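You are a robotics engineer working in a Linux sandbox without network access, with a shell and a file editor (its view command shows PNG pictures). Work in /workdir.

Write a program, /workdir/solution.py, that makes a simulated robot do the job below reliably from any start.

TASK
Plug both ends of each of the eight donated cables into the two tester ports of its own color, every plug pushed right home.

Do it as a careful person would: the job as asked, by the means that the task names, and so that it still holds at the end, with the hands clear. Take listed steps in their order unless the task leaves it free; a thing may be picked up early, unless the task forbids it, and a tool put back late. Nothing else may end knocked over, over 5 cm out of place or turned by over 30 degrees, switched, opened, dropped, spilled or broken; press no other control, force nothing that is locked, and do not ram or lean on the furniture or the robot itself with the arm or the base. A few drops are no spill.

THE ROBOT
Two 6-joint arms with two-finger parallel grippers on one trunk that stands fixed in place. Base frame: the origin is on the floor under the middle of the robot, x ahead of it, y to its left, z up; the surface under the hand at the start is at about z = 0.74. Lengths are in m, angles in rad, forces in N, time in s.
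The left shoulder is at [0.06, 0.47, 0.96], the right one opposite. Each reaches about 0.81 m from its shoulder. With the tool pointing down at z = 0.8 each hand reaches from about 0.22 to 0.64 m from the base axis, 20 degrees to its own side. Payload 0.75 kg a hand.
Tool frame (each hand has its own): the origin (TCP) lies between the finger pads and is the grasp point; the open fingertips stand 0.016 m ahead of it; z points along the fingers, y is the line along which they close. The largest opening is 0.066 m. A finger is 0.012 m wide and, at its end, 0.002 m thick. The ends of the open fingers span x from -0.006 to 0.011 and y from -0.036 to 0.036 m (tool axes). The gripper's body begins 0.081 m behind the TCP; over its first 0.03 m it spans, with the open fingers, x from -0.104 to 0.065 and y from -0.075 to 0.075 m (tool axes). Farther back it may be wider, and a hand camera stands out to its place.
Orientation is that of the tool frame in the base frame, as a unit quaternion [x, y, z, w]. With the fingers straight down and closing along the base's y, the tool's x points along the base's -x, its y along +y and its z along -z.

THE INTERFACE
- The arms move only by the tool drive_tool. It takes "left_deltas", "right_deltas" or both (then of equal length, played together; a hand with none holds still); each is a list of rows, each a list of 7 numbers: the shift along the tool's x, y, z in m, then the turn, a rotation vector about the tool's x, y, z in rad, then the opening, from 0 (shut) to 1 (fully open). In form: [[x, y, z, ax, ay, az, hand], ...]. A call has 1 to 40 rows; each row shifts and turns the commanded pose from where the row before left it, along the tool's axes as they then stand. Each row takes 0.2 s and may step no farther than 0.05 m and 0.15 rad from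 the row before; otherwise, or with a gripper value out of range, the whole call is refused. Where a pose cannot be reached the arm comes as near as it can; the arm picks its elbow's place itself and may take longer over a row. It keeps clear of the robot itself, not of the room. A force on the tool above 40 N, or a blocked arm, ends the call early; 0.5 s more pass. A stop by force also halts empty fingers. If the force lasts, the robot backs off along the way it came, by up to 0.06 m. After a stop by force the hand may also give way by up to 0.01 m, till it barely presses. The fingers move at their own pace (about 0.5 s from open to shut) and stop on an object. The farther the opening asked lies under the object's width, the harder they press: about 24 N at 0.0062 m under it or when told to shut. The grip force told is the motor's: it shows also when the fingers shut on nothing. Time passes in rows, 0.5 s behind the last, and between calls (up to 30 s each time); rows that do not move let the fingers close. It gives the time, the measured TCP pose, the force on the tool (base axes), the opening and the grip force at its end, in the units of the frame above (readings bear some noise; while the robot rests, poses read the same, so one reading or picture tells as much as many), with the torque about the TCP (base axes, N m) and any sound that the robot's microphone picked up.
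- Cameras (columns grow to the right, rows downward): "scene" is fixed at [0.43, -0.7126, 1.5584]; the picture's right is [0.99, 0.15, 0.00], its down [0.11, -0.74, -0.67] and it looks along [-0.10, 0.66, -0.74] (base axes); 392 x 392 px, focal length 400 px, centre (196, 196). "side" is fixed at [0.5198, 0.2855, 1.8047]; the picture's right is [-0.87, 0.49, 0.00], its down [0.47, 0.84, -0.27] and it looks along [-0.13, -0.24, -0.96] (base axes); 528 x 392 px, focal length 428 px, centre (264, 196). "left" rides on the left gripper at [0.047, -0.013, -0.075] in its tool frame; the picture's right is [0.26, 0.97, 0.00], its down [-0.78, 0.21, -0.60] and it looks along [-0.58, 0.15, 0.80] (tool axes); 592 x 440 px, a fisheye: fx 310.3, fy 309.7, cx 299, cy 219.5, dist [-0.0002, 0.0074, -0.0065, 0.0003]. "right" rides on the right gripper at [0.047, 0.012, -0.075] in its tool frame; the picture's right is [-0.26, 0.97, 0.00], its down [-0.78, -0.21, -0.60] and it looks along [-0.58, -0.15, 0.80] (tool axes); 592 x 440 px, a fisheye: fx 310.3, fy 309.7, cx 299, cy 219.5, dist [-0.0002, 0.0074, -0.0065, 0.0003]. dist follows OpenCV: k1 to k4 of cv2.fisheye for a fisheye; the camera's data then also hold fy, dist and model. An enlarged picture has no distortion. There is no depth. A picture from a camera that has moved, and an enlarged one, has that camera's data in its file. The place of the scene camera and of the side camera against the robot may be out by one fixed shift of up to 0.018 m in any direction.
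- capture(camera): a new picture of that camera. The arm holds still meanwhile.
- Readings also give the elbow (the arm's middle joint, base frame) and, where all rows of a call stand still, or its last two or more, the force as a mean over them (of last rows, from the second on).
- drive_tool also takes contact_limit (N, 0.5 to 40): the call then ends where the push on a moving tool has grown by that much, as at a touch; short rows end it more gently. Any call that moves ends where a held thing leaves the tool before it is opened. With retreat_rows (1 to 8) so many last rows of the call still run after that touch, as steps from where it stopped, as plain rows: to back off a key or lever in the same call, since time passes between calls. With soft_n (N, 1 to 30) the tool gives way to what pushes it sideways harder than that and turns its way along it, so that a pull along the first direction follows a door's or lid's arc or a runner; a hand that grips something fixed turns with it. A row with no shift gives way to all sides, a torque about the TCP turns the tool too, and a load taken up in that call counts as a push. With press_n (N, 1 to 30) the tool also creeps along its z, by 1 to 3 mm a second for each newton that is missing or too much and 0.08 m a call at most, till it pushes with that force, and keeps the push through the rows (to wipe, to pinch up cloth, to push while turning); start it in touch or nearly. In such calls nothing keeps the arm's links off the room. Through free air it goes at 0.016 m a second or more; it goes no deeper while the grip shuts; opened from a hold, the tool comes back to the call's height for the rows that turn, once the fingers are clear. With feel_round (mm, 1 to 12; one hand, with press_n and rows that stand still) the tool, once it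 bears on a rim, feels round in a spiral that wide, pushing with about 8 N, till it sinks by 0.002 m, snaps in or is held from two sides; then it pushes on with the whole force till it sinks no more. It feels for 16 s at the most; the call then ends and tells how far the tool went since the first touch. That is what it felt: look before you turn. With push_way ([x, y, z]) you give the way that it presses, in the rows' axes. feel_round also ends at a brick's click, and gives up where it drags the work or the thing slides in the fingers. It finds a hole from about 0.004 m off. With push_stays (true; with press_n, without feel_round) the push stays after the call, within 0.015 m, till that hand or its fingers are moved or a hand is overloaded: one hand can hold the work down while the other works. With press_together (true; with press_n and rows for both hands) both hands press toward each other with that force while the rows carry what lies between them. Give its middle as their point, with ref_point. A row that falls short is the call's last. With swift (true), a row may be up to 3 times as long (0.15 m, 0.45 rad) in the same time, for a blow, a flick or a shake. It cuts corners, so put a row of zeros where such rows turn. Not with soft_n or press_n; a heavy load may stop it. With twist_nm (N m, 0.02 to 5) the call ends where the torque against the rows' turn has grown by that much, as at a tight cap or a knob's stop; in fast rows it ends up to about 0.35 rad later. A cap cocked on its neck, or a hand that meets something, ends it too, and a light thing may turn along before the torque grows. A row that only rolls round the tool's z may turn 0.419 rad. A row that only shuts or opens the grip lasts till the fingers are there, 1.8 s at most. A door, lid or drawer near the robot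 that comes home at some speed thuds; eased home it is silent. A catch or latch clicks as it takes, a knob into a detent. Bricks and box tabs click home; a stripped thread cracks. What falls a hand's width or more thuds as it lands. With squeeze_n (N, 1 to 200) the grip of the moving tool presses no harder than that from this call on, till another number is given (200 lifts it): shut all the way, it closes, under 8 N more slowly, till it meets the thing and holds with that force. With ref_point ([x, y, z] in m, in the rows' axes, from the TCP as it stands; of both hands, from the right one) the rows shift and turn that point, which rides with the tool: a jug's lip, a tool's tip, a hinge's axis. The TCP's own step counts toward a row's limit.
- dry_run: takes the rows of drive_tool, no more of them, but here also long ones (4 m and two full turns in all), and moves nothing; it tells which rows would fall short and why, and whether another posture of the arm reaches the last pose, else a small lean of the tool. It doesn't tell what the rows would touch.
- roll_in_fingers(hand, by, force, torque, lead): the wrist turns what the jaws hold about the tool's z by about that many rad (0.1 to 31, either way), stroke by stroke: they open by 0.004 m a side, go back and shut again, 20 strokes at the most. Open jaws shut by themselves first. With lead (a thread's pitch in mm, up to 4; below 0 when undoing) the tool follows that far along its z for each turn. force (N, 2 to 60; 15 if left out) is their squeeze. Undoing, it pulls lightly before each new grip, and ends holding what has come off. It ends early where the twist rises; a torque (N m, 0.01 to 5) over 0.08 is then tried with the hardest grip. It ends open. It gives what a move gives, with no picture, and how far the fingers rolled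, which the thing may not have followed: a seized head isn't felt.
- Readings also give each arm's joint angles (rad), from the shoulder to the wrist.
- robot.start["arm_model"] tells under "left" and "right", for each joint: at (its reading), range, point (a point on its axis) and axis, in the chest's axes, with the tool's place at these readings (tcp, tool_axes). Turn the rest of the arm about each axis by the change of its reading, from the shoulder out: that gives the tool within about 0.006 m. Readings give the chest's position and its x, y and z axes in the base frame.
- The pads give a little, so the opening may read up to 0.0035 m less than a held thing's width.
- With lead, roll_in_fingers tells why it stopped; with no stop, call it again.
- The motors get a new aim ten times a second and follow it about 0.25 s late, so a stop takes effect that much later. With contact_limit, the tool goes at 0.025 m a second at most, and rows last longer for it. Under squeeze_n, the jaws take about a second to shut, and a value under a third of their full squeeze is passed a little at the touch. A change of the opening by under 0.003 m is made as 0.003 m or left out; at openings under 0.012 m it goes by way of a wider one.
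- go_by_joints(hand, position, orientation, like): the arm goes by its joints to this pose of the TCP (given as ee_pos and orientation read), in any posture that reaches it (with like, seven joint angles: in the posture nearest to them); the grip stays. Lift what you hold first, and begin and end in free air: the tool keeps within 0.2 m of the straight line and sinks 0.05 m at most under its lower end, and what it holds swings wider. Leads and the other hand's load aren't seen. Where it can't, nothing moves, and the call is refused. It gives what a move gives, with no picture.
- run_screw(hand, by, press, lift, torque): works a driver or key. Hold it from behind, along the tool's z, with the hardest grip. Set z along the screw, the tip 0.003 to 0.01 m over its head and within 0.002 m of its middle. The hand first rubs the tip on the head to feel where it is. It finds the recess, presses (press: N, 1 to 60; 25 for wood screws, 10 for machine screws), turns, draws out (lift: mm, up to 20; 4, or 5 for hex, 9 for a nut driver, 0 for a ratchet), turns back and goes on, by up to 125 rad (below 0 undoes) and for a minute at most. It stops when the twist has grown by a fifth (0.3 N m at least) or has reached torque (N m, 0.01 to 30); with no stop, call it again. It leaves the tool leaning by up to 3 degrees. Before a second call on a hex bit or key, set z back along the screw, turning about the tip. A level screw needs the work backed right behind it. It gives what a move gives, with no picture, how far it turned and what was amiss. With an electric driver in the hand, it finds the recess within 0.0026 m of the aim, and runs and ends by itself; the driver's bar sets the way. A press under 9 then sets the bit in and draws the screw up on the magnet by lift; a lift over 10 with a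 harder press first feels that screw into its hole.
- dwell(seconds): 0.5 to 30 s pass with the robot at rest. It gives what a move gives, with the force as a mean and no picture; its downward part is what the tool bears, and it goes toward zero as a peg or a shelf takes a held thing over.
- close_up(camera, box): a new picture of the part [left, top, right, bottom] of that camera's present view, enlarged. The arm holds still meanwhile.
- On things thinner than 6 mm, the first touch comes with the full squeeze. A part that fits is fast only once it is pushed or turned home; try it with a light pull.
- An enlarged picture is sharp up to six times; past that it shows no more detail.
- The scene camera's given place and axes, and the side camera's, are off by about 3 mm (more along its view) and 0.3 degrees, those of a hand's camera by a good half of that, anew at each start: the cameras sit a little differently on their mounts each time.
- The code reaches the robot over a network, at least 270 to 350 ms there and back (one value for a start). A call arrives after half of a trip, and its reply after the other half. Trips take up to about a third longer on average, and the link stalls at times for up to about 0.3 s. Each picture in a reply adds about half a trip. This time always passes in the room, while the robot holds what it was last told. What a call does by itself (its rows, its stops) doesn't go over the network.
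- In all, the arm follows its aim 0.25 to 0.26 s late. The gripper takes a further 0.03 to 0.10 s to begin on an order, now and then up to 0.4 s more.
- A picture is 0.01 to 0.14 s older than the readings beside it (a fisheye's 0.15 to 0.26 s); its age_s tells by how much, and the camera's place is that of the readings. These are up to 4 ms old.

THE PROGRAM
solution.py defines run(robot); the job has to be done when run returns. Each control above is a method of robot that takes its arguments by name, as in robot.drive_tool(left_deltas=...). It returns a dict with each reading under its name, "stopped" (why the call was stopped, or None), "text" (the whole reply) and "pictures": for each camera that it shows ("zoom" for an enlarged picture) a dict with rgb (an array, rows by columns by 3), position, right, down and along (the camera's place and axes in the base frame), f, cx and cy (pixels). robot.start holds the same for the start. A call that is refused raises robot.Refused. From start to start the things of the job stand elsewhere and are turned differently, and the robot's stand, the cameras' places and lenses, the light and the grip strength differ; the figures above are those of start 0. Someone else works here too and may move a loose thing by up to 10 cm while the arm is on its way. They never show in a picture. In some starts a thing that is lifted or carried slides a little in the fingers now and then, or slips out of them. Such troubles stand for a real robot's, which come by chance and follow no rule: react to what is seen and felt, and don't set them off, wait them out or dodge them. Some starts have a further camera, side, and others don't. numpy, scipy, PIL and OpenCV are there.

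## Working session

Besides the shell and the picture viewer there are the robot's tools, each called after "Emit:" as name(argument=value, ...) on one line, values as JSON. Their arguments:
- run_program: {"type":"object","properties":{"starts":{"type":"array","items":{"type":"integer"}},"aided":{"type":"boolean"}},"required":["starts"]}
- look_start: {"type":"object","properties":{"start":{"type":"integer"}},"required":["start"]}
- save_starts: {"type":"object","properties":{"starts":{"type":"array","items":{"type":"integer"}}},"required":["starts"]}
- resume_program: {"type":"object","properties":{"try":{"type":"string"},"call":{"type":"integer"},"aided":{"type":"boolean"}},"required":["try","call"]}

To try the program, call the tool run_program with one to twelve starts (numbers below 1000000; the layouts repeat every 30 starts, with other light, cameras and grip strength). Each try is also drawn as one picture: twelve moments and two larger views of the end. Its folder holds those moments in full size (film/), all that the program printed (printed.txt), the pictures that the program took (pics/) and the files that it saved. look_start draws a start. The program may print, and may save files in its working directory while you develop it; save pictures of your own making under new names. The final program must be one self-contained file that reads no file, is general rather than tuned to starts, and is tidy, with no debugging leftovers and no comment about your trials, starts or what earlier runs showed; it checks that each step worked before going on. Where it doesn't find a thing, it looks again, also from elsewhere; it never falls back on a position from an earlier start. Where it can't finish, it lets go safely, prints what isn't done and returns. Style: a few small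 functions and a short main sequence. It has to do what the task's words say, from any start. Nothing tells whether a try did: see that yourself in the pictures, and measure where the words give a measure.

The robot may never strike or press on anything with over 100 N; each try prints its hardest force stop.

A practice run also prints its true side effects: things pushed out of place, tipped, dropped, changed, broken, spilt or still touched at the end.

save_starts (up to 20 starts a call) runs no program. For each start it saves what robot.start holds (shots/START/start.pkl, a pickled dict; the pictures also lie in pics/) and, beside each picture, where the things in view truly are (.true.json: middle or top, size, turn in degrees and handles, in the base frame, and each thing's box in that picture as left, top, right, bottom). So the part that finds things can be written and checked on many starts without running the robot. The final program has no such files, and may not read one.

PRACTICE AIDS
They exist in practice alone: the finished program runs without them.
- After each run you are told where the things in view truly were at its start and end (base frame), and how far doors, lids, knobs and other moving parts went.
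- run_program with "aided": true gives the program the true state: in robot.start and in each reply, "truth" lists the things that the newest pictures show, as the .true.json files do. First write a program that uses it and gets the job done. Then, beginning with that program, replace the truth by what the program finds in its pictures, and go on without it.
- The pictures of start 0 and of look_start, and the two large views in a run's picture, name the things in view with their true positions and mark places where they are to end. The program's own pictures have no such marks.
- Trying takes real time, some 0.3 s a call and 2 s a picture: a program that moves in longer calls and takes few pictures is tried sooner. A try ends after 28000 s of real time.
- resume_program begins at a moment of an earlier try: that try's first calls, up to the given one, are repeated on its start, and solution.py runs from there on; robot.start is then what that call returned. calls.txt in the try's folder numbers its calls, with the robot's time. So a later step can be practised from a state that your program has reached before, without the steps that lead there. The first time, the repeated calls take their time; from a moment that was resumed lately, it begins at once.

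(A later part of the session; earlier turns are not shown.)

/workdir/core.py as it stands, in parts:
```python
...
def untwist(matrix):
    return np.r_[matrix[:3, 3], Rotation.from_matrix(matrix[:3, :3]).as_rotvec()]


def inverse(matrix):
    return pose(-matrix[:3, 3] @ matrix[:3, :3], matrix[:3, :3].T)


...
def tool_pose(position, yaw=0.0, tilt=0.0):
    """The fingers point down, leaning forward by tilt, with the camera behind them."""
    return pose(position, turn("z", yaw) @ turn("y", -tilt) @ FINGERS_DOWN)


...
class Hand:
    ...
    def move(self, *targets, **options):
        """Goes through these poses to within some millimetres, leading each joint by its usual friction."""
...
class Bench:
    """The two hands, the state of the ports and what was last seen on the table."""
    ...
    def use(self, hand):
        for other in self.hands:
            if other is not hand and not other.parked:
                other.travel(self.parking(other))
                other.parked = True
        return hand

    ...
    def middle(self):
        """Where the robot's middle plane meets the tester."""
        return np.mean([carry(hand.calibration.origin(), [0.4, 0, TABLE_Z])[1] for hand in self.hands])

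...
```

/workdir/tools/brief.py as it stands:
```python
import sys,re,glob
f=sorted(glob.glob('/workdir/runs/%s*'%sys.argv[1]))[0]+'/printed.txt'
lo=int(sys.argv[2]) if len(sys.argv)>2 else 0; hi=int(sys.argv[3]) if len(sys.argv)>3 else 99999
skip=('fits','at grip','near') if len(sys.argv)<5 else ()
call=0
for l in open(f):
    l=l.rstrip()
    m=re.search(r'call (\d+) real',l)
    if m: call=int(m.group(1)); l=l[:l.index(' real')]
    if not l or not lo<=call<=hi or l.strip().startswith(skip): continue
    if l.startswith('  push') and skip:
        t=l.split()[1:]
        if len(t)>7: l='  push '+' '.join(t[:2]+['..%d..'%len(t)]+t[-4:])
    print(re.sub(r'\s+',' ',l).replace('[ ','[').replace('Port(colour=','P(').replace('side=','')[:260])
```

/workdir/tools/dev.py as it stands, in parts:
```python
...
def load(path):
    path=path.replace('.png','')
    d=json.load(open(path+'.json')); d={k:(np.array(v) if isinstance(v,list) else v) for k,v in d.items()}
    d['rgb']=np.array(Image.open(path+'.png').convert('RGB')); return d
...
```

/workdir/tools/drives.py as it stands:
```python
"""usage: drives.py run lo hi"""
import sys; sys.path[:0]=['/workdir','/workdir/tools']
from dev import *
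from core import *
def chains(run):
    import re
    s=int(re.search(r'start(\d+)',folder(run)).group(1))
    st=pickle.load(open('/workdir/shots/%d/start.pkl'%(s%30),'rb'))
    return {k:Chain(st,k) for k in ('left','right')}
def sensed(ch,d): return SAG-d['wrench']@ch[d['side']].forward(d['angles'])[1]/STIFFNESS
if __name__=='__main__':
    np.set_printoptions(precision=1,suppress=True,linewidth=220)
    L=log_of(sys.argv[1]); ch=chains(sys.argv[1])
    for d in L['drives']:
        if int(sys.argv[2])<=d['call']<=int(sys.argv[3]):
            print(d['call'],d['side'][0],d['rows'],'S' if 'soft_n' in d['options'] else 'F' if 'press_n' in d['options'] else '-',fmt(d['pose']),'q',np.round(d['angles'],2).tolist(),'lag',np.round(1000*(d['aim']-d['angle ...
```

```bash
cd /workdir && python3 tools/brief.py 021_start5 880 | head -90;
```

```text
white t=1450 call 915
 survey 2 gre(-205 -114 -29) gre(-140 -61 -22) ora(-127 18 0) ora(-118 63 0) whi(-94 -60 52)
 inspect USB-C [-95.7 -60.4 5.1 0. -0. 52.6] share 0.94
 insert P(5, 1) right effort 30 tilt 29 roll 0
 width 12.7 of 14.0 along -2.0
 measure [2.3 0.8 0.9 0. -0.5 -0. ] share 0.37
 measure [-0.5 0.2 -0.4 0. -1.5 -0. ] share 0.36
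 push -0.2,0.4,-0.2@0/9 0.2,0.7,-0.1@0/14 ..11.. 2.8,0.9,-0.4@9/18 4.9,0.8,-0.2@10/14 5.2,0.7,-0.1@9/20 SNAP
white t=1508 call 952
 port 1 [-0.1 0.4 0.1 -0. 0. -0.3] share 0.30
 port -1 [-1.1 -0.4 0.1 0. 0.1 0.5] share 0.23
green t=1510 call 955
 survey 2 gre(-139 -62 -29) gre(-205 -115 -29) ora(-126 18 0) ora(-118 63 0)
 clear orange
 inspect large jack [-121.6 63.5 7.4 0. -0. -3.2] share 0.92
 to [-215. 67.5] left tilt 45 skew 0
 width 13.5 of 14.7 along -2.0
green t=1543 call 972
 survey 2 gre(-199 -121 -37) gre(-143 -61 -29) ora(-208 67 0) ora(-194 39 7)
 inspect video [-146.9 -59.7 5.9 0. -0. -24.9] share 0.95
 insert P(3, 1) left effort 34 tilt 45 roll 0
 width 19.8 of 21.0 along -2.0
 measure [0.1 0.2 0.5 -0. -0.3 0. ] share 0.48
 measure [-0.7 1.4 -0.4 0. -0.2 -0.1] share 0.53
 push -0.4,-0.8,0.2@0/11 -0.3,-1.0,0.1@1/8 -0.3,-1.1,0.1@3/7 -0.1,-1.3,-0.0@5/9 no
 felt [1.1 -0.7 -3.4] False None ['the left tool went since the first touch: [0.001, 0.0033, -0.0001]']
 push 0.3,1.9,-5.7@0/13 0.5,2.5,-6.0@3/10 0.8,2.2,-6.8@5/10 0.8,2.0,-7.1@7/10 no
 missed by 15
 measure [0.4 -1.3 0.2 -0. -4.4 0.1] share 0.50
 push 0.3,1.2,-0.8@0/12 1.4,-0.2,0.0@0/6 ..12.. 5.8,0.9,-0.1@8/21 7.7,0.8,-0.1@9/19 9.1,0.9,-0.3@9/15 SNAP
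green t=1664 call 1036
 survey 2 gre(-173 -114 -82)
 inspect video [-172.9 -112.1 5.9 0. -0. -86.1] share 0.94
 insert P(3, -1) left effort 44 tilt 45 roll 0
 width 19.8 of 21.0 along -2.0
 measure [0.5 -0. 0.2 -0. -0.2 0. ] share 0.36
 measure [0. 0.4 0.3 -0. -0.3 -0. ] share 0.51
 push 0.2,-0.4,-0.0@0/12 1.0,-0.9,0.9@0/17 1.1,-0.9,0.8@0/12 1.1,-0.8,0.7@3/14 1.5,-0.4,0.6@5/10 1.3,-0.3,0.4@6/23 no
 felt [5.2 0.5 -0.4] False None ['the left tool went since the first touch: [0.0038, 0.0021, -0.0007]']
 port 1 [-0.4 0.6 0. 0. -0. -0.5] share 0.33
 port -1 [-4.7 1.5 -0.3 0. -0.1 -1.2] share 0.39
 press width 5.2 tilt 45
 push 3.4,0.5,-1.8@0/10 3.5,0.7,-1.7@2/13 ..12.. 4.2,0.5,-1.1@16/20 4.5,0.5,-0.8@18/20 8.7,2.0,3.1@20/28 SNAP
green t=1800 call 1103
 port 1 [-0.8 0.6 -0. 0. -0. -0.6] share 0.33
 port -1 [0.5 0.8 0.1 -0. 0. -0.6] share 0.38
orange t=1802 call 1106
 survey 3 ora(-219 72 29) ora(-212 93 15)
 inspect large jack [-221.7 72.3 7.4 0. 0. 29.3] share 0.84
 insert P(4, -1) right effort 31 tilt 45 roll 0
 missed by 32
 SETBACK the arm fell short
 missed by 26
 recover the arm fell short
orange t=1839 call 1123
 missed by 14
 port 1 [0. 0. 0. 0. 0. 0.] share 0.00
 port -1 [0. 0. 0. 0. 0. 0.] share 0.00
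 missed by 13
 missed by 16
 missed by 13
 survey 3 ora(-219 72 29) ora(-212 93 15)
 missed by 15
 inspect large jack [-221.7 72.1 7.4 -0. 0. 29.3] share 0.85
 insert P(4, -1) right effort 31 tilt 45 roll 0
 missed by 27
 SETBACK the arm fell short
 missed by 36
orange t=1881 call 1147
 missed by 21
 port 1 [0. 0. 0. 0. 0. 0.] share 0.00
 port -1 [0. 0. 0. 0. 0. 0.] share 0.00
 missed by 16
 missed by 13
 survey 3 ora(-219 72 29) ora(-211 93 15)
 missed by 14
 inspect large jack [-221.3 72. 7.4 -0. 0. 29.3] share 0.86
 insert P(4, -1) right effort 31 tilt 45 roll 0
 missed by 27
 SETBACK the arm fell short
 missed by 31
orange t=1921 call 1170
 missed by 15
 port 1 [0. 0. 0. 0. 0. 0.] share 0.00
 port -1 [0. 0. 0. 0. 0. 0.] share 0.00
 missed by 16
 survey 3 ora(-219 73 29) ora(-213 93 15)
 missed by 25
 inspect large jack [-221.3 72.3 7.4 -0. -0. 29.3] share 0.85
 insert P(4, -1) right effort 31 tilt 45 roll 0
```

```bash
cd /workdir && python3 tools/drives.py 021_start5 1106 1125 | sed 's/sensed.*F/F/'; echo;  python3 tools/brief.py 021_start0 0 | grep -nE "SETBACK|missed|t=" | tail -62 | head -30; python3 tools/brief.py 021_start8 0 | grep -B8 -A2 -m3 -E "missed by [0-9]{3}"
```

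```text
1107 l 15 - [-200.7  351.1  253.  -178.8   -0.2 -180. ] q [0.47, -0.14, 1.95, 0.0, 1.29, 0.47] lag [  7 -10  10 -17   1  13] F [ 7. -4.  2.] w65.5 
1108 r 13 - [-249.9  -43.8  190.5 -180.     0.3 -180. ] q [1.07, 0.44, 1.38, -0.06, 1.32, 1.07] lag [ 2  5 -5  8  3  0] F [ -5. -10.  -1.] w66.0 
1110 r 6 - [-148.4  -44.1  189.4 -179.9    0.2 -179.8] q [0.9, 0.67, 1.0, -0.06, 1.48, 0.9] lag [-5  0  2  7  1 -1] F [-10. -11.  -3.] w66.0 
1112 r 13 - [-200.  -307.8  254.6  179.     1.3  179.9] q [0.49, -0.12, 1.93, -0.05, 1.31, 0.5] lag [-4  1  3 -7 10 -3] F [6. 5. 1.] w66.0 
1113 l 13 - [-199.3   75.9  194.1  179.8   -0.   179.7] q [0.99, 0.54, 1.21, -0.02, 1.36, 0.99] lag [  6   9   2  -2 -12   9] F [-6. 10. -2.] w65.5 
1115 l 13 - [-199.   353.8  253.3 -179.1    0.2 -179.9] q [0.46, -0.14, 1.95, -0.01, 1.28, 0.47] lag [ 12  -9  10 -15  -5  14] F [ 6. -4.  0.] w65.5 
1116 r 18 - [-253.1   52.5   85.3 -179.1   30.6 -149.4] q [1.28, 0.65, 1.51, -0.64, 0.67, 1.17] lag [ 3  3 -7 20 -7 -8] F [ -2. -10.   2.] w49.9 
1119 r 6 - [-264.6   48.5   69.7 -179.1   41.3 -149.5] q [1.35, 0.65, 1.66, -1.13, 0.57, 1.69] lag [ -11   97  -24 -234  -24  245] F [1. 2. 3.] w23.9 
1120 r 3 - [-263.7   49.3   65.8 -179.5   41.9 -150. ] q [1.35, 0.66, 1.66, -1.17, 0.57, 1.74] lag [ -11   86  -26 -196  -18  199] F [0. 3. 3.] w23.9 
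1121 r 3 - [-263.8   49.3   65.3 -179.6   42.  -149.8] q [1.35, 0.66, 1.67, -1.18, 0.56, 1.74] lag [ -11   87  -29 -189  -13  195] F [1. 2. 2.] w33.0 
1122 r 6 - [-290.4   32.2  130.2 -178.5   38.3 -148.7] q [1.39, 0.47, 1.71, -0.9, 0.67, 1.45] lag [   3   45   21 -184  -51  198] F [ 2.  8. -4.] w33.0 
1123 r 2 - [-288.2   48.2  125.1  178.1   43.2 -149.8] q [1.4, 0.5, 1.72, -1.08, 0.61, 1.65] lag [-7 12 13  2 16  6] F [0. 2. 3.] w33.0 
1124 r 10 - [-107.1  -32.6  140.3  179.    14.1 -178.9] q [0.92, 0.71, 1.11, -0.25, 1.16, 0.97] lag [-20  -7  20 -24  -5  14] F [-10. -11.  -0.] w66.0 
1125 r 3 - [-107.1  -52.5  130.5 -177.7   12.5 -179.9] q [0.9, 0.71, 1.14, -0.26, 1.19, 0.98] lag [ -3  -6 -12  -9 -38   2] F [2. 1. 3.] w66.0 

70:blue t=454 call 266
78:blue t=523 call 308
81:yellow t=525 call 311
87:yellow t=554 call 327
95:yellow t=638 call 381
103:yellow t=723 call 435
107:yellow t=763 call 461
111:pink t=804 call 488
117:pink t=834 call 504
125:pink t=893 call 544
133:pink t=949 call 581
136:purple t=951 call 584
142:purple t=983 call 600
150:purple t=1050 call 646
158:purple t=1125 call 694
161:white t=1127 call 697
170:white t=1184 call 729
178:white t=1239 call 765
181:green t=1240 call 768
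187: missed by 69
188: SETBACK the arm fell short
189: missed by 82
191: missed by 83
193: missed by 82
195:green t=1284 call 794
196: missed by 96
197: SETBACK the arm fell short
198:green t=1289 call 796
199: missed by 18
202: missed by 13
 push 1.6,-0.2,0.3@0/8 2.6,-0.4,0.5@0/11 ..14.. 8.9,-0.2,0.3@9/23 10.7,-0.2,0.4@11/18 13.2,-0.2,0.3@11/21 SNAP
blue t=327 call 190
 survey 2 blu(-208 159 -22) yel(-87 160 -7) yel(-95 117 0) ora(-83 32 -7)
 inspect network [-209.1 160.9 6.9 0. 0. -21.4] share 0.84
 insert P(1, -1) left effort 28 tilt 29 roll 0
 missed by 19
 width 0.0 of 15.0 along -2.0
 SETBACK the fingers don't hold the plug by its sides
 missed by 136
blue t=354 call 207
 port 1 [0.1 1.1 0.1 0. 0.1 -0.7] share 0.31
 port -1 [0. 0. 0. 0. 0. 0.] share 0.00
 survey 2 blu(-208 159 -22) yel(-87 160 -7) yel(-95 117 0)
 inspect network [-209.3 160.7 6.9 0. 0. -21.3] share 0.85
 insert P(1, -1) left effort 28 tilt 29 roll 0
 missed by 19
 width 0.0 of 15.0 along -2.0
 SETBACK the fingers don't hold the plug by its sides
 missed by 143
blue t=385 call 227
 port 1 [0.2 1.2 0.2 0. 0.1 -0.8] share 0.32
 port -1 [0. 0. 0. 0. 0. 0.] share 0.00
 survey 2 blu(-208 159 -22) yel(-87 160 -7) yel(-96 115 -7) ora(-84 31 -7)
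 inspect network [-209.1 160.7 6.9 0. 0. -21.3] share 0.84
 insert P(1, -1) left effort 28 tilt 29 roll 0
 missed by 20
 width 0.0 of 15.0 along -2.0
 SETBACK the fingers don't hold the plug by its sides
 missed by 145
blue t=415 call 247
 port 1 [-0. 1.2 0.3 0. 0.1 -0.7] share 0.30Traceback (most recent call last):
  File "/workdir/tools/brief.py", line 14, in <module>
    print(re.sub(r'\s+',' ',l).replace('[ ','[').replace('Port(colour=','P(').replace('side=','')[:260])
    ~~~~~^^^^^^^^^^^^^^^^^^^^^^^^^^^^^^^^^^^^^^^^^^^^^^^^^^^^^^^^^^^^^^^^^^^^^^^^^^^^^^^^^^^^^^^^^^^^^^^
BrokenPipeError: [Errno 32] Broken pipe
```

```bash
cd /workdir && cat > solution.py <<'E'
import sys; sys.path[:0]=['/workdir']
from core import *
def run(robot):
    b=Bench(robot); L,R=b.hands; b.use(L); h=L
    h.move(tool_pose([-0.15,b.middle()+0.2,0.12],0,0.3))
    out=[]
    for z in (0.76,0.84):
     for y in (-0.12,-0.06,0,0.06,0.12,0.18,0.26,0.36):
      for tilt in (0,15,30,45):
        for yaw in ((-90,-45,0,45,90) if z<0.8 else (0,)):
            T=[tool_pose([x,y,z],np.radians(yaw),np.radians(tilt)) for x in np.arange(0.44,0.14,-0.01)]
            now=h.aim; rows=[]
            for t in T:
                rows.append([float(v) for v in untwist(inverse(now)@t)]+[0.4]); now=t
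            try: r=robot.dry_run(left_deltas=rows)['text']
            except robot.Refused as e: r='REFUSED '+str(e)
            out.append((z,y,tilt,yaw,r))
    pickle.dump(out,open('dry.pkl','wb'))
    print(out[53])
E
```

```text
(no output)
```

Emit:
run_program(starts=[0])

```text
start 0: the program ran to its end; ended at 71 s after 194 calls; force stops 0; side effects: none; picture: runs/023_start0/film.png
truly, at the start (base frame, m): red cable middle [0.286, 0.201, 0.743]; red plug middle [0.386, 0.23, 0.745], turned -86.0 degrees; red plug middle [0.382, 0.185, 0.745], turned -86.0 degrees; blue cable middle [0.327, 0.289, 0.743]; blue plug middle [0.396, 0.358, 0.747], turned -58.0 degrees; blue plug middle [0.425, 0.323, 0.747], turned -58.0 degrees; yellow cable middle [0.35, 0.147, 0.743]; yellow plug middle [0.447, 0.177, 0.746], turned -85.0 degrees; yellow plug middle [0.445, 0.132, 0.746], turned -85.0 degrees; green cable middle [0.306, -0.05, 0.743]; green plug middle [0.4, -0.025, 0.746], turned -88.0 degrees; green plug middle [0.408, -0.069, 0.746], turned -88.0 degrees; orange cable middle [0.302, 0.032, 0.743]; orange plug middle [0.41, 0.058, 0.747], turned -87.0 degrees; orange plug middle [0.406, 0.013, 0.747], turned -87.0 degrees; white cable middle [0.296, -0.175, 0.743]
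truly, at the end (base frame, m): red cable middle [0.286, 0.201, 0.743]; red plug middle [0.386, 0.23, 0.745], turned -86.0 degrees; red plug middle [0.382, 0.185, 0.745], turned -86.0 degrees; blue cable middle [0.327, 0.289, 0.743]; blue plug middle [0.396, 0.358, 0.747], turned -58.0 degrees; blue plug middle [0.425, 0.323, 0.747], turned -58.0 degrees; yellow cable middle [0.35, 0.147, 0.743]; yellow plug middle [0.447, 0.177, 0.746], turned -85.0 degrees; yellow plug middle [0.445, 0.132, 0.746], turned -85.0 degrees; green cable middle [0.306, -0.05, 0.743]; green plug middle [0.4, -0.025, 0.746], turned -88.0 degrees; green plug middle [0.408, -0.069, 0.746], turned -88.0 degrees; orange cable middle [0.302, 0.032, 0.743]; orange plug middle [0.41, 0.058, 0.747], turned -87.0 degrees; orange plug middle [0.406, 0.013, 0.747], turned -87.0 degrees; white cable middle [0.296, -0.175, 0.743]
(0.76, 0, 30, 45, 'left hand would fall short: row 1, 2, 3, 4, 5, 6, 19, 20, 21, 22, 23, 24, 25, 26, 27, 28, 29, 30 (row 1: joint 2 at its end (1 is at the shoulder); short by 0.026 m and 0.087 rad; no clear posture reaches the last pose from here)')
```

```bash
cd /workdir && python3 - <<'E'
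import pickle,re,collections
out=pickle.load(open('runs/023_start0/dry.pkl','rb'))
why=collections.Counter()
rows={}
for z,y,tilt,yaw,r in out:
    m=re.search(r'short: row ([\d, ]+) \((.*)',r)
    bad=[int(v) for v in m.group(1).split(',')] if m else []
    if not m and 'REFUSED' in r: print(r)
    s=''.join('#' if i in bad else '.' for i in range(1,31))
    if m: why[re.sub(r'[\d.]+ (m|rad)','N',re.sub(r'row \d+','row',m.group(2)))[:110]]+=1
    rows.setdefault((z,y,tilt),[]).append(s)
for k,v in rows.items(): print('%.2f %5.2f %2d'%k,' '.join(v))
for k,v in why.most_common(): print(v,k)
print([o for o in out if 'short' not in o[4]][:1])
E
```

```text
0.76 -0.12  0 ############################## ############################## ############################## ############################## ##############################
0.76 -0.12 15 ############.........######### ############........########## ############################## ############################## ##############################
0.76 -0.12 30 ####................########## ##................############ ############################## ############################## ##############################
0.76 -0.12 45 #...................########## ................############## ############################## ############################## ##############################
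0.76 -0.06  0 ##########...........######### ##########...........######### ##########...............##### #########............######### ##########...........#########
0.76 -0.06 15 ##...................######### #...................########## #####..............########### ###############.....########## ##############################
0.76 -0.06 30 ....................########## ..................############ ##...............############# ############################## ##############################
0.76 -0.06 45 ....................########## ................############## .................############# ############################## ##############################
0.76  0.00  0 #....................######### #....................######### #.......................###### #....................######### #....................#########
0.76  0.00 15 ....................########## ....................########## ...................########### ###.................########## #########............#########
0.76  0.00 30 ....................########## ..................############ ..................############ ######............############ ##############################
0.76  0.00 45 ....................########## ................############## .................############# ##############..############## ##############################
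0.76  0.06  0 .....................######### .....................######### ........................###### .....................######### .....................#########
0.76  0.06 15 ....................########## ....................########## ...................########### ....................########## ....................##########
0.76  0.06 30 ....................########## ..................############ ..................############ ..................############ #######.............##########
0.76  0.06 45 ....................########## ................############## .................############# ................############## ###################.##########
0.76  0.12  0 .....................######### .....................######### ........................###### .....................######### .....................#########
0.76  0.12 15 ....................########## ....................########## ...................########### ....................########## ....................##########
0.76  0.12 30 ....................########## ..................############ ..................############ ..................############ ....................##########
0.76  0.12 45 ....................########## ##..............############## ................############## ................############## ######..............##########
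0.76  0.18  0 .....................######### .....................######### ........................###### .....................######### .....................#########
0.76  0.18 15 ....................########## ....................########## ...................########### ....................########## ....................##########
0.76  0.18 30 ....................########## ..........#################### .................############# ..................############ ....................##########
0.76  0.18 45 ....................########## #########.##....############## ...............############### ................############## ....................##########
0.76  0.26  0 .....................######### .....................######### ......................######## .....................######### .....................#########
0.76  0.26 15 ....................########## ....................########## ...................########### ....................########## ....................##########
0.76  0.26 30 ....................########## ................############## ..................############ ..................############ ....................##########
0.76  0.26 45 ....................########## ############################## ...............############### ................############## ....................##########
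0.76  0.36  0 ....................########## .....................######### ......................######## .....................######### ....................##########
0.76  0.36 15 ....................########## ....................########## ...................########### ...................########### ....................##########
0.76  0.36 30 ....................########## ..................############ .................############# ..................############ ....................##########
0.76  0.36 45 ...................########### ############################## ......######################## ................############## ....................##########
0.84 -0.12  0 ##############################
0.84 -0.12 15 #######################....###
0.84 -0.12 30 ################...........###
0.84 -0.12 45 ##########..................##
0.84 -0.06  0 ##########................####
0.84 -0.06 15 #####......................###
0.84 -0.06 30 ...........................###
0.84 -0.06 45 ...........................###
0.84  0.00  0 #.........................####
0.84  0.00 15 ...........................###
0.84  0.00 30 ...........................###
0.84  0.00 45 ...........................###
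0.84  0.06  0 ..........................####
0.84  0.06 15 ...........................###
0.84  0.06 30 ...........................###
0.84  0.06 45 ...........................###
0.84  0.12  0 ..........................####
0.84  0.12 15 ..........................####
0.84  0.12 30 ...........................###
0.84  0.12 45 ...........................###
0.84  0.18  0 ..........................####
0.84  0.18 15 ..........................####
0.84  0.18 30 ..........................####
0.84  0.18 45 ...........................###
0.84  0.26  0 ..........................####
0.84  0.26 15 ..........................####
0.84  0.26 30 ..........................####
0.84  0.26 45 ..........................####
0.84  0.36  0 ..........................####
0.84  0.36 15 .........................#####
0.84  0.36 30 ........................######
0.84  0.36 45 .....................#########
127 row: the arm would meet the robot's body; short by N and N; no clear posture reaches the last pose from here)
53 row: joint 2 at its end (1 is at the shoulder); short by N and N; no clear posture reaches the last pose from 
6 row: joint 6 at its end (1 is at the shoulder); short by N and N; no clear posture reaches the last pose from 
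3 row: the arm can't take that pose from this posture; short by N and N; no clear posture reaches the last pose 
2 row: the arm is stretched; short by N and N; no clear posture reaches the last pose from here)
1 row: joint 4, 6 at its end (1 is at the shoulder); short by N and N; no clear posture reaches the last pose fr
[]
```

```bash
cd /workdir && ls && wc -l src/*.py && cat src/a_base.py src/c_kin.py
```

```text
__pycache__
core.py
frozen
pics
runs
shots
solution.py
src
src_v1
start0
tools
v
  159 src/a_base.py
  126 src/b_tester.py
   87 src/c_kin.py
  110 src/c_plug.py
   64 src/c_spot.py
  197 src/d_hand.py
   83 src/e_plan.py
  246 src/f_act.py
  228 src/g_job.py
   79 src/y_dev.py
 1379 total
"""Plug both ends of eight cables into the tester ports of their own colour.

All work is done in the tester's frame: origin on the table under the middle of the port face,
x into the tester, y to the left, z up. Each hand camera finds its own pose from the printed face,
which corrects the arm's readings.
"""
from collections import namedtuple

import cv2
import numpy as np
from scipy import ndimage
from scipy.spatial.transform import Rotation

COLOURS = ("red", "blue", "yellow", "green", "orange", "white", "purple", "pink")
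HUES = (1, 222, 46, 133, 21, None, 267, 333)
WHITE, PINK, DARK, GREY = 5, 7, 8, 9

TABLE_Z = 0.74
FACE_HALF_LENGTH, FACE_BOTTOM, FACE_TOP = 0.378, 0.0012, 0.1088
PANEL_PITCH, PORT_OFFSET, PORT_Z = 0.09, 0.0225, 0.0515
PANEL_HALF, BEZEL_HALF = (0.0421, 0.01826), (0.0127, 0.0096)


# ---------------------------------------------------------------- geometry

def pose(position=(0, 0, 0), rotation=np.eye(3)):
    out = np.eye(4)
    out[:3, :3], out[:3, 3] = rotation, position
    return out


def turn(axis, angle):
    return Rotation.from_euler(axis, angle).as_matrix()


def twist(six):
    return pose(six[:3], Rotation.from_rotvec(six[3:6]).as_matrix())


def untwist(matrix):
    return np.r_[matrix[:3, 3], Rotation.from_matrix(matrix[:3, :3]).as_rotvec()]


def inverse(matrix):
    return pose(-matrix[:3, 3] @ matrix[:3, :3], matrix[:3, :3].T)


def carry(matrix, points):
    return np.asarray(points) @ matrix[:3, :3].T + matrix[:3, 3]


def unit(vectors):
    return vectors / np.maximum(np.linalg.norm(vectors, axis=-1, keepdims=True), 1e-12)


def distance(one, other):
    return np.linalg.norm(one[:3, 3] - other[:3, 3])


def panel_y(colour):
    return (3.5 - colour) * PANEL_PITCH


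def slopes(function, x):
    at = function(x)
    return at, np.transpose([(function(x + 1e-6 * e) - at) / 1e-6 for e in np.eye(len(x))])


def robust_fit(residuals, prior, scale, x, rounds=5):
    """Gauss-Newton from x with a Cauchy loss and a prior covariance about zero; gives the result and its covariance."""
    stiffness = np.linalg.inv(prior)
    for _ in range(rounds):
        r, jac = slopes(residuals, x)
        weight = 1 / (scale ** 2 + r ** 2)
        normal = jac.T @ (jac * weight[:, None]) + stiffness
        x = x - np.linalg.solve(normal, jac.T @ (weight * r) + stiffness @ x)
    return x, np.linalg.inv(normal)


def spread(*sigmas):
    return np.diag(np.hstack(sigmas) ** 2)


# ---------------------------------------------------------------- pictures

class View:
    """A colour-balanced picture with its lens and its pose."""

    def __init__(self, picture, gains=None):
        axes = np.array([picture["right"], picture["down"], picture["along"]], float).T
        self.read = pose(picture["position"], Rotation.from_matrix(axes).as_matrix())
        self.pose = self.read
        self.focal = np.array([picture["f"], picture.get("fy", picture["f"])], float)
        self.centre = np.array([picture["cx"], picture["cy"]]) - 0.5
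        self.dist = np.array(picture["dist"]) if picture.get("model") == "fisheye" else None
        raw = np.asarray(picture["rgb"], np.float32) / 255
        self.gains = grey_gains(raw) if gains is None else gains
        self.rgb = np.minimum(raw * self.gains, np.float32(self.gains.min()))
        self.size = np.array(raw.shape[1::-1])

    def bend(self, angle):
        return 1 + sum(k * angle ** (2 * i + 2) for i, k in enumerate(self.dist))

    def project(self, points, at=None):
        at = self.pose if at is None else at
        d = (np.asarray(points) - at[:3, 3]) @ at[:3, :3]
        if self.dist is None:
            return d[..., :2] / np.maximum(d[..., 2:], 1e-4) * self.focal + self.centre
        radius = np.maximum(np.hypot(d[..., 0], d[..., 1]), 1e-9)
        angle = np.minimum(np.arctan2(radius, d[..., 2]), 1.5)
        return d[..., :2] * (angle * self.bend(angle) / radius)[..., None] * self.focal + self.centre

    def hit(self, pixels, height):
        """Where the rays through these pixels meet the level plane at this height."""
        flat = (np.asarray(pixels, float) - self.centre) / self.focal
        if self.dist is not None:
            radius = np.maximum(np.linalg.norm(flat, axis=-1, keepdims=True), 1e-9)
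            flat = flat * np.tan(radius / self.bend(radius)) / radius
        rays = np.concatenate([flat, np.ones_like(flat[..., :1])], -1) @ self.pose[:3, :3].T
        return self.pose[:3, 3] + rays * (height - self.pose[2, 3]) / rays[..., 2:]

    def inside(self, pixels, margin=2):
        return np.all((pixels >= margin) & (pixels <= self.size - 1 - margin), axis=-1)

    def sample(self, pixels, image=None, how=cv2.INTER_LINEAR):
        pixels = np.asarray(pixels, np.float32)
        return cv2.remap(self.rgb if image is None else image, pixels[..., 0], pixels[..., 1], how)


def grey_gains(rgb):
    top, low = rgb.max(2), rgb.min(2)
    grey = rgb[(low > 0.7 * top) & (top > 0.3) & (top < 0.93)]
    if len(grey) < 500:
        return np.ones(3, np.float32)
    tint = np.median(grey / grey.mean(1, keepdims=True), axis=0)
    return (1 / tint).astype(np.float32)


def classify(rgb):
    """Gives each pixel a cable colour, DARK or GREY. White is left to the caller: it depends on the surroundings."""
    hue, saturation, value = np.moveaxis(cv2.cvtColor(np.ascontiguousarray(rgb), cv2.COLOR_RGB2HSV), -1, 0)
    labels = np.where(value < 0.3, DARK, GREY).astype(np.uint8)
    vivid = saturation * value > 0.09
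    for colour, (below, above, least) in {0: (12, 9, 0.45), 1: (20, 17, 0.35), 2: (11, 18, 0.42), 3: (25, 22, 0.3),
                                          4: (10, 12, 0.52), 6: (20, 22, 0.3), 7: (25, 14, 0.17)}.items():
        off = (hue - HUES[colour] + 180) % 360 - 180
        labels[vivid & (off > -below) & (off < above) & (saturation > least)] = colour
    return labels


def find_steps(signal, width):
    """Strength and sub-sample place of each falling step along the rows of signal."""
    kernel = np.r_[np.ones(width), 0, -np.ones(width)] / width
    drop = ndimage.correlate1d(signal, kernel, axis=1, mode="nearest")
    before, after = np.roll(drop, 1, 1), np.roll(drop, -1, 1)
    peak = (drop >= before) & (drop > after)
    peak[:, :width + 1] = peak[:, -width - 1:] = False
    shift = 0.5 * (before - after) / np.minimum(before + after - 2 * drop, -1e-6)
    return np.where(peak, drop, 0), np.arange(signal.shape[1]) + np.clip(shift, -0.5, 0.5)


# ---------------------------------------------------------------- kinematics

class Chain:
    """The six moving joints of an arm, in the base frame."""

    def __init__(self, start, side):
        model = start["arm_model"][side]
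        self.used = [i for i, axis in enumerate(model["axis"]) if np.any(axis)]
        chest = pose(start["chest position"], np.array(start["chest axes"]).T)
        self.home, self.limits = np.array(model["at"])[self.used], np.array(model["range"])[self.used]
        self.axes = unit(np.array(model["axis"])[self.used] @ chest[:3, :3].T)
        self.points = carry(chest, np.array(model["point"])[self.used])
        self.tool = chest @ pose(model["tcp"], Rotation.from_matrix(np.array(model["tool_axes"]).T).as_matrix())

    def forward(self, angles):
        """The tool's pose and its Jacobian (shift, then turn, in base axes)."""
        moved, axes, points = np.eye(4), [], []
        turns = Rotation.from_rotvec(self.axes * (angles - self.home)[:, None]).as_matrix()
        for axis, point, rotation in zip(self.axes, self.points, turns):
            axes.append(moved[:3, :3] @ axis)
            points.append(carry(moved, point))
            moved = moved @ pose(point - rotation @ point, rotation)
        tool = moved @ self.tool
        return tool, np.vstack([np.cross(axes, tool[:3, 3] - points).T, np.transpose(axes)])

    def solve(self, target, angles):
        """Joint angles near the given ones for a tool pose, and how far they miss it."""
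        for _ in range(25):
            tool, jac = self.forward(angles)
            error = np.r_[target[:3, 3] - tool[:3, 3], Rotation.from_matrix(target[:3, :3] @ tool[:3, :3].T).as_rotvec()]
            miss = np.linalg.norm(error * (1, 1, 1, 0.2, 0.2, 0.2))
            if miss < 2e-6:
                break
            step = np.linalg.solve(jac.T @ jac + 1e-5 * np.eye(6), jac.T @ error)
            angles = np.clip(angles + step * min(1, 0.4 / max(abs(step).max(), 1e-9)), *self.limits.T)
        return angles, miss


class Calibration:
    """Learns, from every picture of the tester, how an arm's readings are off.

    The errors are the base's place in the tester's frame, an offset of each joint and the camera's seat.
    """

    def __init__(self, chain, view):
        self.chain, self.base = chain, view.pose @ inverse(view.read)
        self.errors = np.zeros(18)
        self.doubt = spread([0.04] * 3, [0.1] * 3, [0.015, 0.015, 0.015, 0.06, 0.04, 0.04], [0.0017] * 3, [0.003] * 3)

    def origin(self):
        return self.base @ twist(self.errors[:6])

    def tool(self, angles, errors=None):
        """Where the tool truly stands, in the tester's frame, at these joint readings."""
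        errors = self.errors if errors is None else errors
        return self.base @ twist(errors[:6]) @ self.chain.forward(angles + errors[6:12])[0]

    def angles(self, tool, near):
        """The joint readings that put the tool there, and how far they miss it."""
        angles, miss = self.chain.solve(inverse(self.origin()) @ tool, near + self.errors[6:12])
        return angles - self.errors[6:12], miss

    def camera(self, view, angles, errors=None):
        errors = self.errors if errors is None else errors
        return self.tool(angles, errors) @ twist(errors[12:]) @ inverse(self.chain.forward(angles)[0]) @ view.read

    def learn(self, view, angles):
        """Sets the view's pose, from the tester's face if it shows; tells whether it did."""
        self.doubt[6:12, 6:12] += spread([0.0002] * 6)
        view.pose = expected = self.camera(view, angles)
        _, jac = slopes(lambda x: untwist(inverse(expected) @ self.camera(view, angles, x)), self.errors)
        prior = jac @ self.doubt @ jac.T + spread([0.0004] * 3, [0.0015] * 3)
        for search in (np.trace(prior[:3, :3]) > 0.003 ** 2, True):
            view.pose = expected
            if search:
                snap_face(view, 50)
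            step, doubt, agree = track_face(view, expected, prior, (10, 6, 4, 3, 2, 2) if search else (5, 3, 2))
            self.last = (agree, step, step @ np.linalg.solve(prior, step))
            if agree >= 25 and step @ np.linalg.solve(prior, step) < 60:
                gain = self.doubt @ jac.T @ np.linalg.inv(prior)
                self.errors = self.errors + gain @ step
                self.doubt = self.doubt - gain @ (prior - doubt) @ gain.T
                return True
        view.pose = expected
        return False
```

```bash
cd /workdir && cat src/d_hand.py src/e_plan.py
```

```text
# ---------------------------------------------------------------- the arms

FULL_OPENING, TRAVEL_Z = 0.066, 0.1
FINGERS_DOWN = np.diag([-1.0, 1.0, -1.0])
FORWARD, UP = np.array([1.0, 0, 0]), np.array([0, 0, 1.0])
READY = np.array([0.3, 0.2, 1.4, 0, 1.2, 0.3])
STIFFNESS = np.array([80, 230, 220, 60, 60, 20.0])
FRICTION = np.array([0.005, 0.013, 0.009, 0.004, 0.004, 0.004])
SAG = np.array([0, -0.006, 0, 0, 0, 0])
RUN_UP = np.array([0.016, 0.044, 0.028, 0.016, 0.016, 0.016])
PAD = np.array([0.003, 0, 0.0135])
FINGER_TIPS = np.array([(0.001, 0, 0.0175), (0.008, 0, 0.0175)])
HAND_POINTS = np.array([(x, y, -0.081) for x in np.linspace(-0.104, 0.065, 18) for y in (-0.075, 0, 0.075)]
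                       + [(0.001 - 0.027 * t, y * (0.016 + 0.019 * t), 0.0175 - 0.072 * t)
                          for t in np.linspace(0.15, 1, 9) for y in (-1, 1)])


class Setback(Exception):
    """A step didn't work out; the hand lets go and the job goes on from a fresh look."""


class Mirage(Setback):
    """What was taken for a plug from afar isn't there."""


def tool_pose(position, yaw=0.0, tilt=0.0):
    """The fingers point down, leaning forward by tilt, with the camera behind them."""
    return pose(position, turn("z", yaw) @ turn("y", -tilt) @ FINGERS_DOWN)


def shifted(where, shift):
    return pose(shift) @ where


def at_height(where, height):
    return shifted(where, UP * (height - where[2, 3]))


def is_clear(tool):
    """Whether the hand keeps off the tester and the table."""
    x, y, z = carry(tool, HAND_POINTS).T
    return z.min() > 0.006 and not np.any((x > -0.003) & (z < FACE_TOP + 0.003) & (abs(y) < FACE_HALF_LENGTH + 0.01))


def is_upright(angles):
    """Whether the wrist is bent its usual way, in which the arm also keeps clear of its own stand."""
    return angles[4] > 0.18 and abs(angles[3]) < (1.1 if angles[2] > 2.2 else 1.7)


class Hand:
    """One arm, its camera and the plug that it holds.

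    Poses are in the tester's frame, but for read and aim, which are the robot's own, and held, which is in the tool's.
    """

    def __init__(self, robot, side):
        self.robot, self.side, self.chain = robot, side, Chain(robot.start, side)
        self.sign = 1 if side == "left" else -1
        self.snapped = self.parked = False
        self.plug = self.held = None
        self.take(robot.start)
        self.aim, self.opening = self.read, FULL_OPENING
        self.view, self.seen_from = View(robot.start["pictures"][side]), self.angles
        locate_tester(self.view)
        self.calibration = Calibration(self.chain, self.view)
        self.calibration.learn(self.view, self.angles)

    def take(self, reply):
        self.reply = reply
        self.read = pose(reply[self.side + "_ee_pos"], Rotation.from_quat(reply[self.side + "_orientation"]).as_matrix())
        self.angles = self.chain.solve(self.read, np.array(reply[self.side + "_joint angles"])[self.chain.used])[0]
        self.width, self.wrench = reply[self.side + "_width"], np.r_[reply[self.side + "_force"], reply[self.side + "_torque"]]
        self.snapped |= any(line.startswith("heard") and "snap" in line for line in reply["text"].splitlines())

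    @property
    def pose(self):
        return self.calibration.tool(self.angles)

    def angles_for(self, target, near=None):
        return self.calibration.angles(target, self.angles if near is None else near)[0]

    def effort(self, tool):
        """How hard a pose is to work in: chiefly the joints' friction as a force at the tool."""
        if not is_clear(tool):
            return np.inf
        angles, miss = self.calibration.angles(tool, READY)
        if miss > 1e-4 or not is_upright(angles) or angles[2] > 2.8 or abs(angles[5]) > 2.9:
            return np.inf
        levers = np.linalg.norm(np.linalg.pinv(self.chain.forward(angles)[1])[:, :3], axis=1)
        return levers @ (STIFFNESS * FRICTION) + 30 * max(0, 0.45 - angles[4])

    def drive(self, steps, **options):
        """Gives the reason if the move was stopped."""
        self.parked = False
        for first in range(0, len(steps), 40):
            rows = [[float(v) for v in (*step, self.opening / FULL_OPENING)] for step in steps[first:first + 40]]
            self.take(self.robot.drive_tool(**{self.side + "_deltas": rows}, **options))
            for row in rows:
                self.aim = self.aim @ twist(row)
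            if self.reply["stopped"]:
                self.aim = self.read
                break
        return self.reply["stopped"]

    def sense_aim(self):
        """Reckons the commanded pose from the motors' load, where the robot has shifted it by itself."""
        load = self.wrench @ self.chain.forward(self.angles)[1]
        self.aim = self.chain.forward(self.angles + SAG - load / STIFFNESS)[0]

    def command(self, *postures, stride=0.025, rest=1, **options):
        """Sends the tool along straight lines through the poses of these joint angles."""
        now, steps = self.aim, []
        for angles in postures:
            target = self.chain.forward(angles)[0]
            shift, spin = target[:3, 3] - now[:3, 3], untwist(inverse(now) @ target)[3:]
            count = int(max(np.linalg.norm(shift) / stride, np.linalg.norm(spin) / 0.1)) + 1
            for i in range(count):
                axes = now[:3, :3] @ Rotation.from_rotvec(spin * i / count).as_matrix()
                steps.append(np.r_[shift @ axes, spin] / count)
            now = target
        return self.drive(steps + [np.zeros(6)] * rest, **options)

    def follow(self, *postures, **options):
        if self.command(*postures, **options):
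            raise Setback(self.reply["stopped"])

    def move(self, *targets, **options):
        """Goes through these poses to within some millimetres, leading each joint by its usual friction."""
        last, postures = self.angles, []
        for target in targets:
            angles = self.angles_for(target, last)
            postures.append(angles + SAG + FRICTION * np.clip((angles - last) / 0.004, -1, 1))
            last = angles
        self.follow(*postures, **options)
        if self.misses(targets[-1]) > 0.012:
            print("   missed by %.0f" % (1000 * self.misses(targets[-1])))  #DEV
            self.sense_aim()
            self.follow(postures[-1], **options)
        if self.misses(targets[-1]) > 0.02:
            raise Setback("the arm fell short")

    def bring(self, *places, stride=0.015):
        """Takes the held plug through these poses."""
        self.move(*(place @ inverse(self.held) for place in places), stride=stride)

    def straighten(self, target):
        """Goes to target by the joints, into the usual posture."""
        angles = self.angles_for(target, READY)
        tool, like = self.chain.forward(angles)[0], np.zeros(7)
        like[self.chain.used] = angles
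        self.take(self.robot.go_by_joints(hand=self.side, position=tool[:3, 3].tolist(), like=like.tolist(),
                                          orientation=Rotation.from_matrix(tool[:3, :3]).as_quat().tolist()))
        self.aim = tool

    def travel(self, target):
        """Goes to target over everything that lies or hangs in front of the tester."""
        self.move(*(at_height(end, TRAVEL_Z) for end in (self.pose, target) if end[2, 3] < TRAVEL_Z - 0.02), target)

    def misses(self, target):
        return np.linalg.norm(untwist(inverse(target) @ self.pose) * (1, 1, 1, 0.04, 0.04, 0.04))

    def arrive(self, target, way, tolerance, tries=4):
        """Comes to target along way, again and again, till the joints' friction is made up for.

        Gives the joint lead that does so.
        """
        goal = self.angles_for(target)
        signs = np.sign(self.angles_for(shifted(target, 0.003 * way), goal) - goal)
        lead, run_up = SAG + FRICTION * signs, RUN_UP * signs
        for _ in range(tries):
            self.follow(goal + lead - run_up, goal + lead, stride=0.01, soft_n=30)
            lead = lead + goal - self.angles
            if self.misses(target) < tolerance:
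                break
        return lead

    def grip(self, opening):
        self.opening = opening
        self.drive([np.zeros(6)] * 3)

    def look(self):
        self.view, self.seen_from = View(self.robot.capture(camera=self.side)["pictures"][self.side]), self.angles
        self.calibration.learn(self.view, self.angles)
        return self.view

    def look_at(self, point, half):
        """An enlarged picture of what lies within half (m) of the point."""
        view = self.view
        camera = self.pose @ inverse(self.calibration.tool(self.seen_from)) @ view.pose
        size = min(half * view.focal[0] / np.linalg.norm(point - camera[:3, 3]), 200)
        centre = np.clip(view.project(point, camera), size, view.size - size)
        box = [int(v) for v in np.r_[centre - size, centre + size]]
        zoom = View(self.robot.close_up(camera=self.side, box=box)["pictures"]["zoom"], view.gains)
        zoom.pose = self.calibration.camera(zoom, self.angles)
        return zoom


# ---------------------------------------------------------------- planning

Plug = namedtuple("Plug", "colour kind where")
Port = namedtuple("Port", "colour side")
TILTS = np.radians([0, 5, 10, 15, 20, 25, 30, 35, 40, 45])
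LANE_HALF, LOOP_X, BACK_X = 0.05, -0.19, -0.215


def port_pose(port):
    return pose([0, panel_y(port.colour) + port.side * PORT_OFFSET, PORT_Z])


def port_kind(port):
    return PORT_KINDS[port.colour][port.side < 0]


def seated(port, depth=None, roll=0.0):
    """The pose of a port's plug with its tip this deep in; right home if no depth is given."""
    tip = port_kind(port).tip
    return port_pose(port) @ pose([(tip if depth is None else depth) - tip - HALF_BODY, 0, 0], turn("x", roll))


def heading(where):
    return np.arctan2(where[1, 0], where[0, 0])


def unrolled(where):
    return pose(where[:3, 3], turn("z", heading(where)) @ turn("y", -np.arcsin(where[2, 0])))


def roll_of(where):
    """The turn about the plug's own axis, within a quarter turn either way."""
    return np.arctan(where[2, 1] / (where[2, 2] or 1e-9))


def hold(tilt, along=-0.002):
    """The tool's pose in the frame of a plug that lies between the pads."""
    return tool_pose([along, 0, 0], 0, tilt) @ pose(-PAD)


def grip_pose(where, tilt, along=-0.002):
    tool = unrolled(where) @ hold(tilt, along)
    return shifted(tool, UP * max(0, 0.0015 - carry(tool, FINGER_TIPS)[:, 2].min()))


def in_lane(points, colour):
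    """Whether a plug there would lie under this colour's cable once that is plugged in."""
    return (abs(points[..., 1] - panel_y(colour)) < LANE_HALF) & (points[..., 0] > LOOP_X)


def port_efforts(hand, port, along=-0.002):
    """For each tilt of the fingers, the least effort of pushing the plug in and the roll that gives it."""
    rolls = np.radians([0, -12, 12, -24, 24] if port_kind(port).round else [0])
    return [min((hand.effort(seated(port, None, roll) @ hold(tilt, along)) + 6 * abs(roll) + 3 * abs(tilt - 0.4), roll)
                for roll in rolls) for tilt in TILTS]


def plan_insertion(hand, where, efforts):
    """The effort, tilt and roll with which this hand best takes a plug and pushes it in."""
    return min((max(effort, 0.75 * hand.effort(grip_pose(where, tilt))) + 0.2 * effort, tilt, roll)
               if effort < np.inf else (np.inf, tilt, roll) for tilt, (effort, roll) in zip(TILTS, efforts))


def skewed(where, skew):
    """The pose, turned by skew toward the straight ahead."""
    return unrolled(where) @ pose(rotation=turn("z", -np.sign(heading(where)) * skew))


def plan_handling(hand, where, place=None):
    """The effort, tilt and skew with which this hand best takes a plug and lays it down at place.

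    Fingers that stand askew turn the plug as they shut.
    """
    laying = [0 if place is None else hand.effort(grip_pose(place, tilt)) for tilt in TILTS]
    return min((max(hand.effort(grip_pose(skewed(where, skew), tilt)), 1.5 * other - 15) + 3 * abs(tilt - 0.25) + 40 * skew, tilt, skew)
               for skew in (0, 0.4, 0.8) for tilt, other in zip(TILTS, laying))


def crowding(table, where, x_range, y_range):
    """How many square millimetres either side of a plug's axis other things take up."""
    return 4 * table.read(table.things, carry(where, np.pad(patch(x_range, y_range, True), ((0, 0), (0, 1))))).sum()
```

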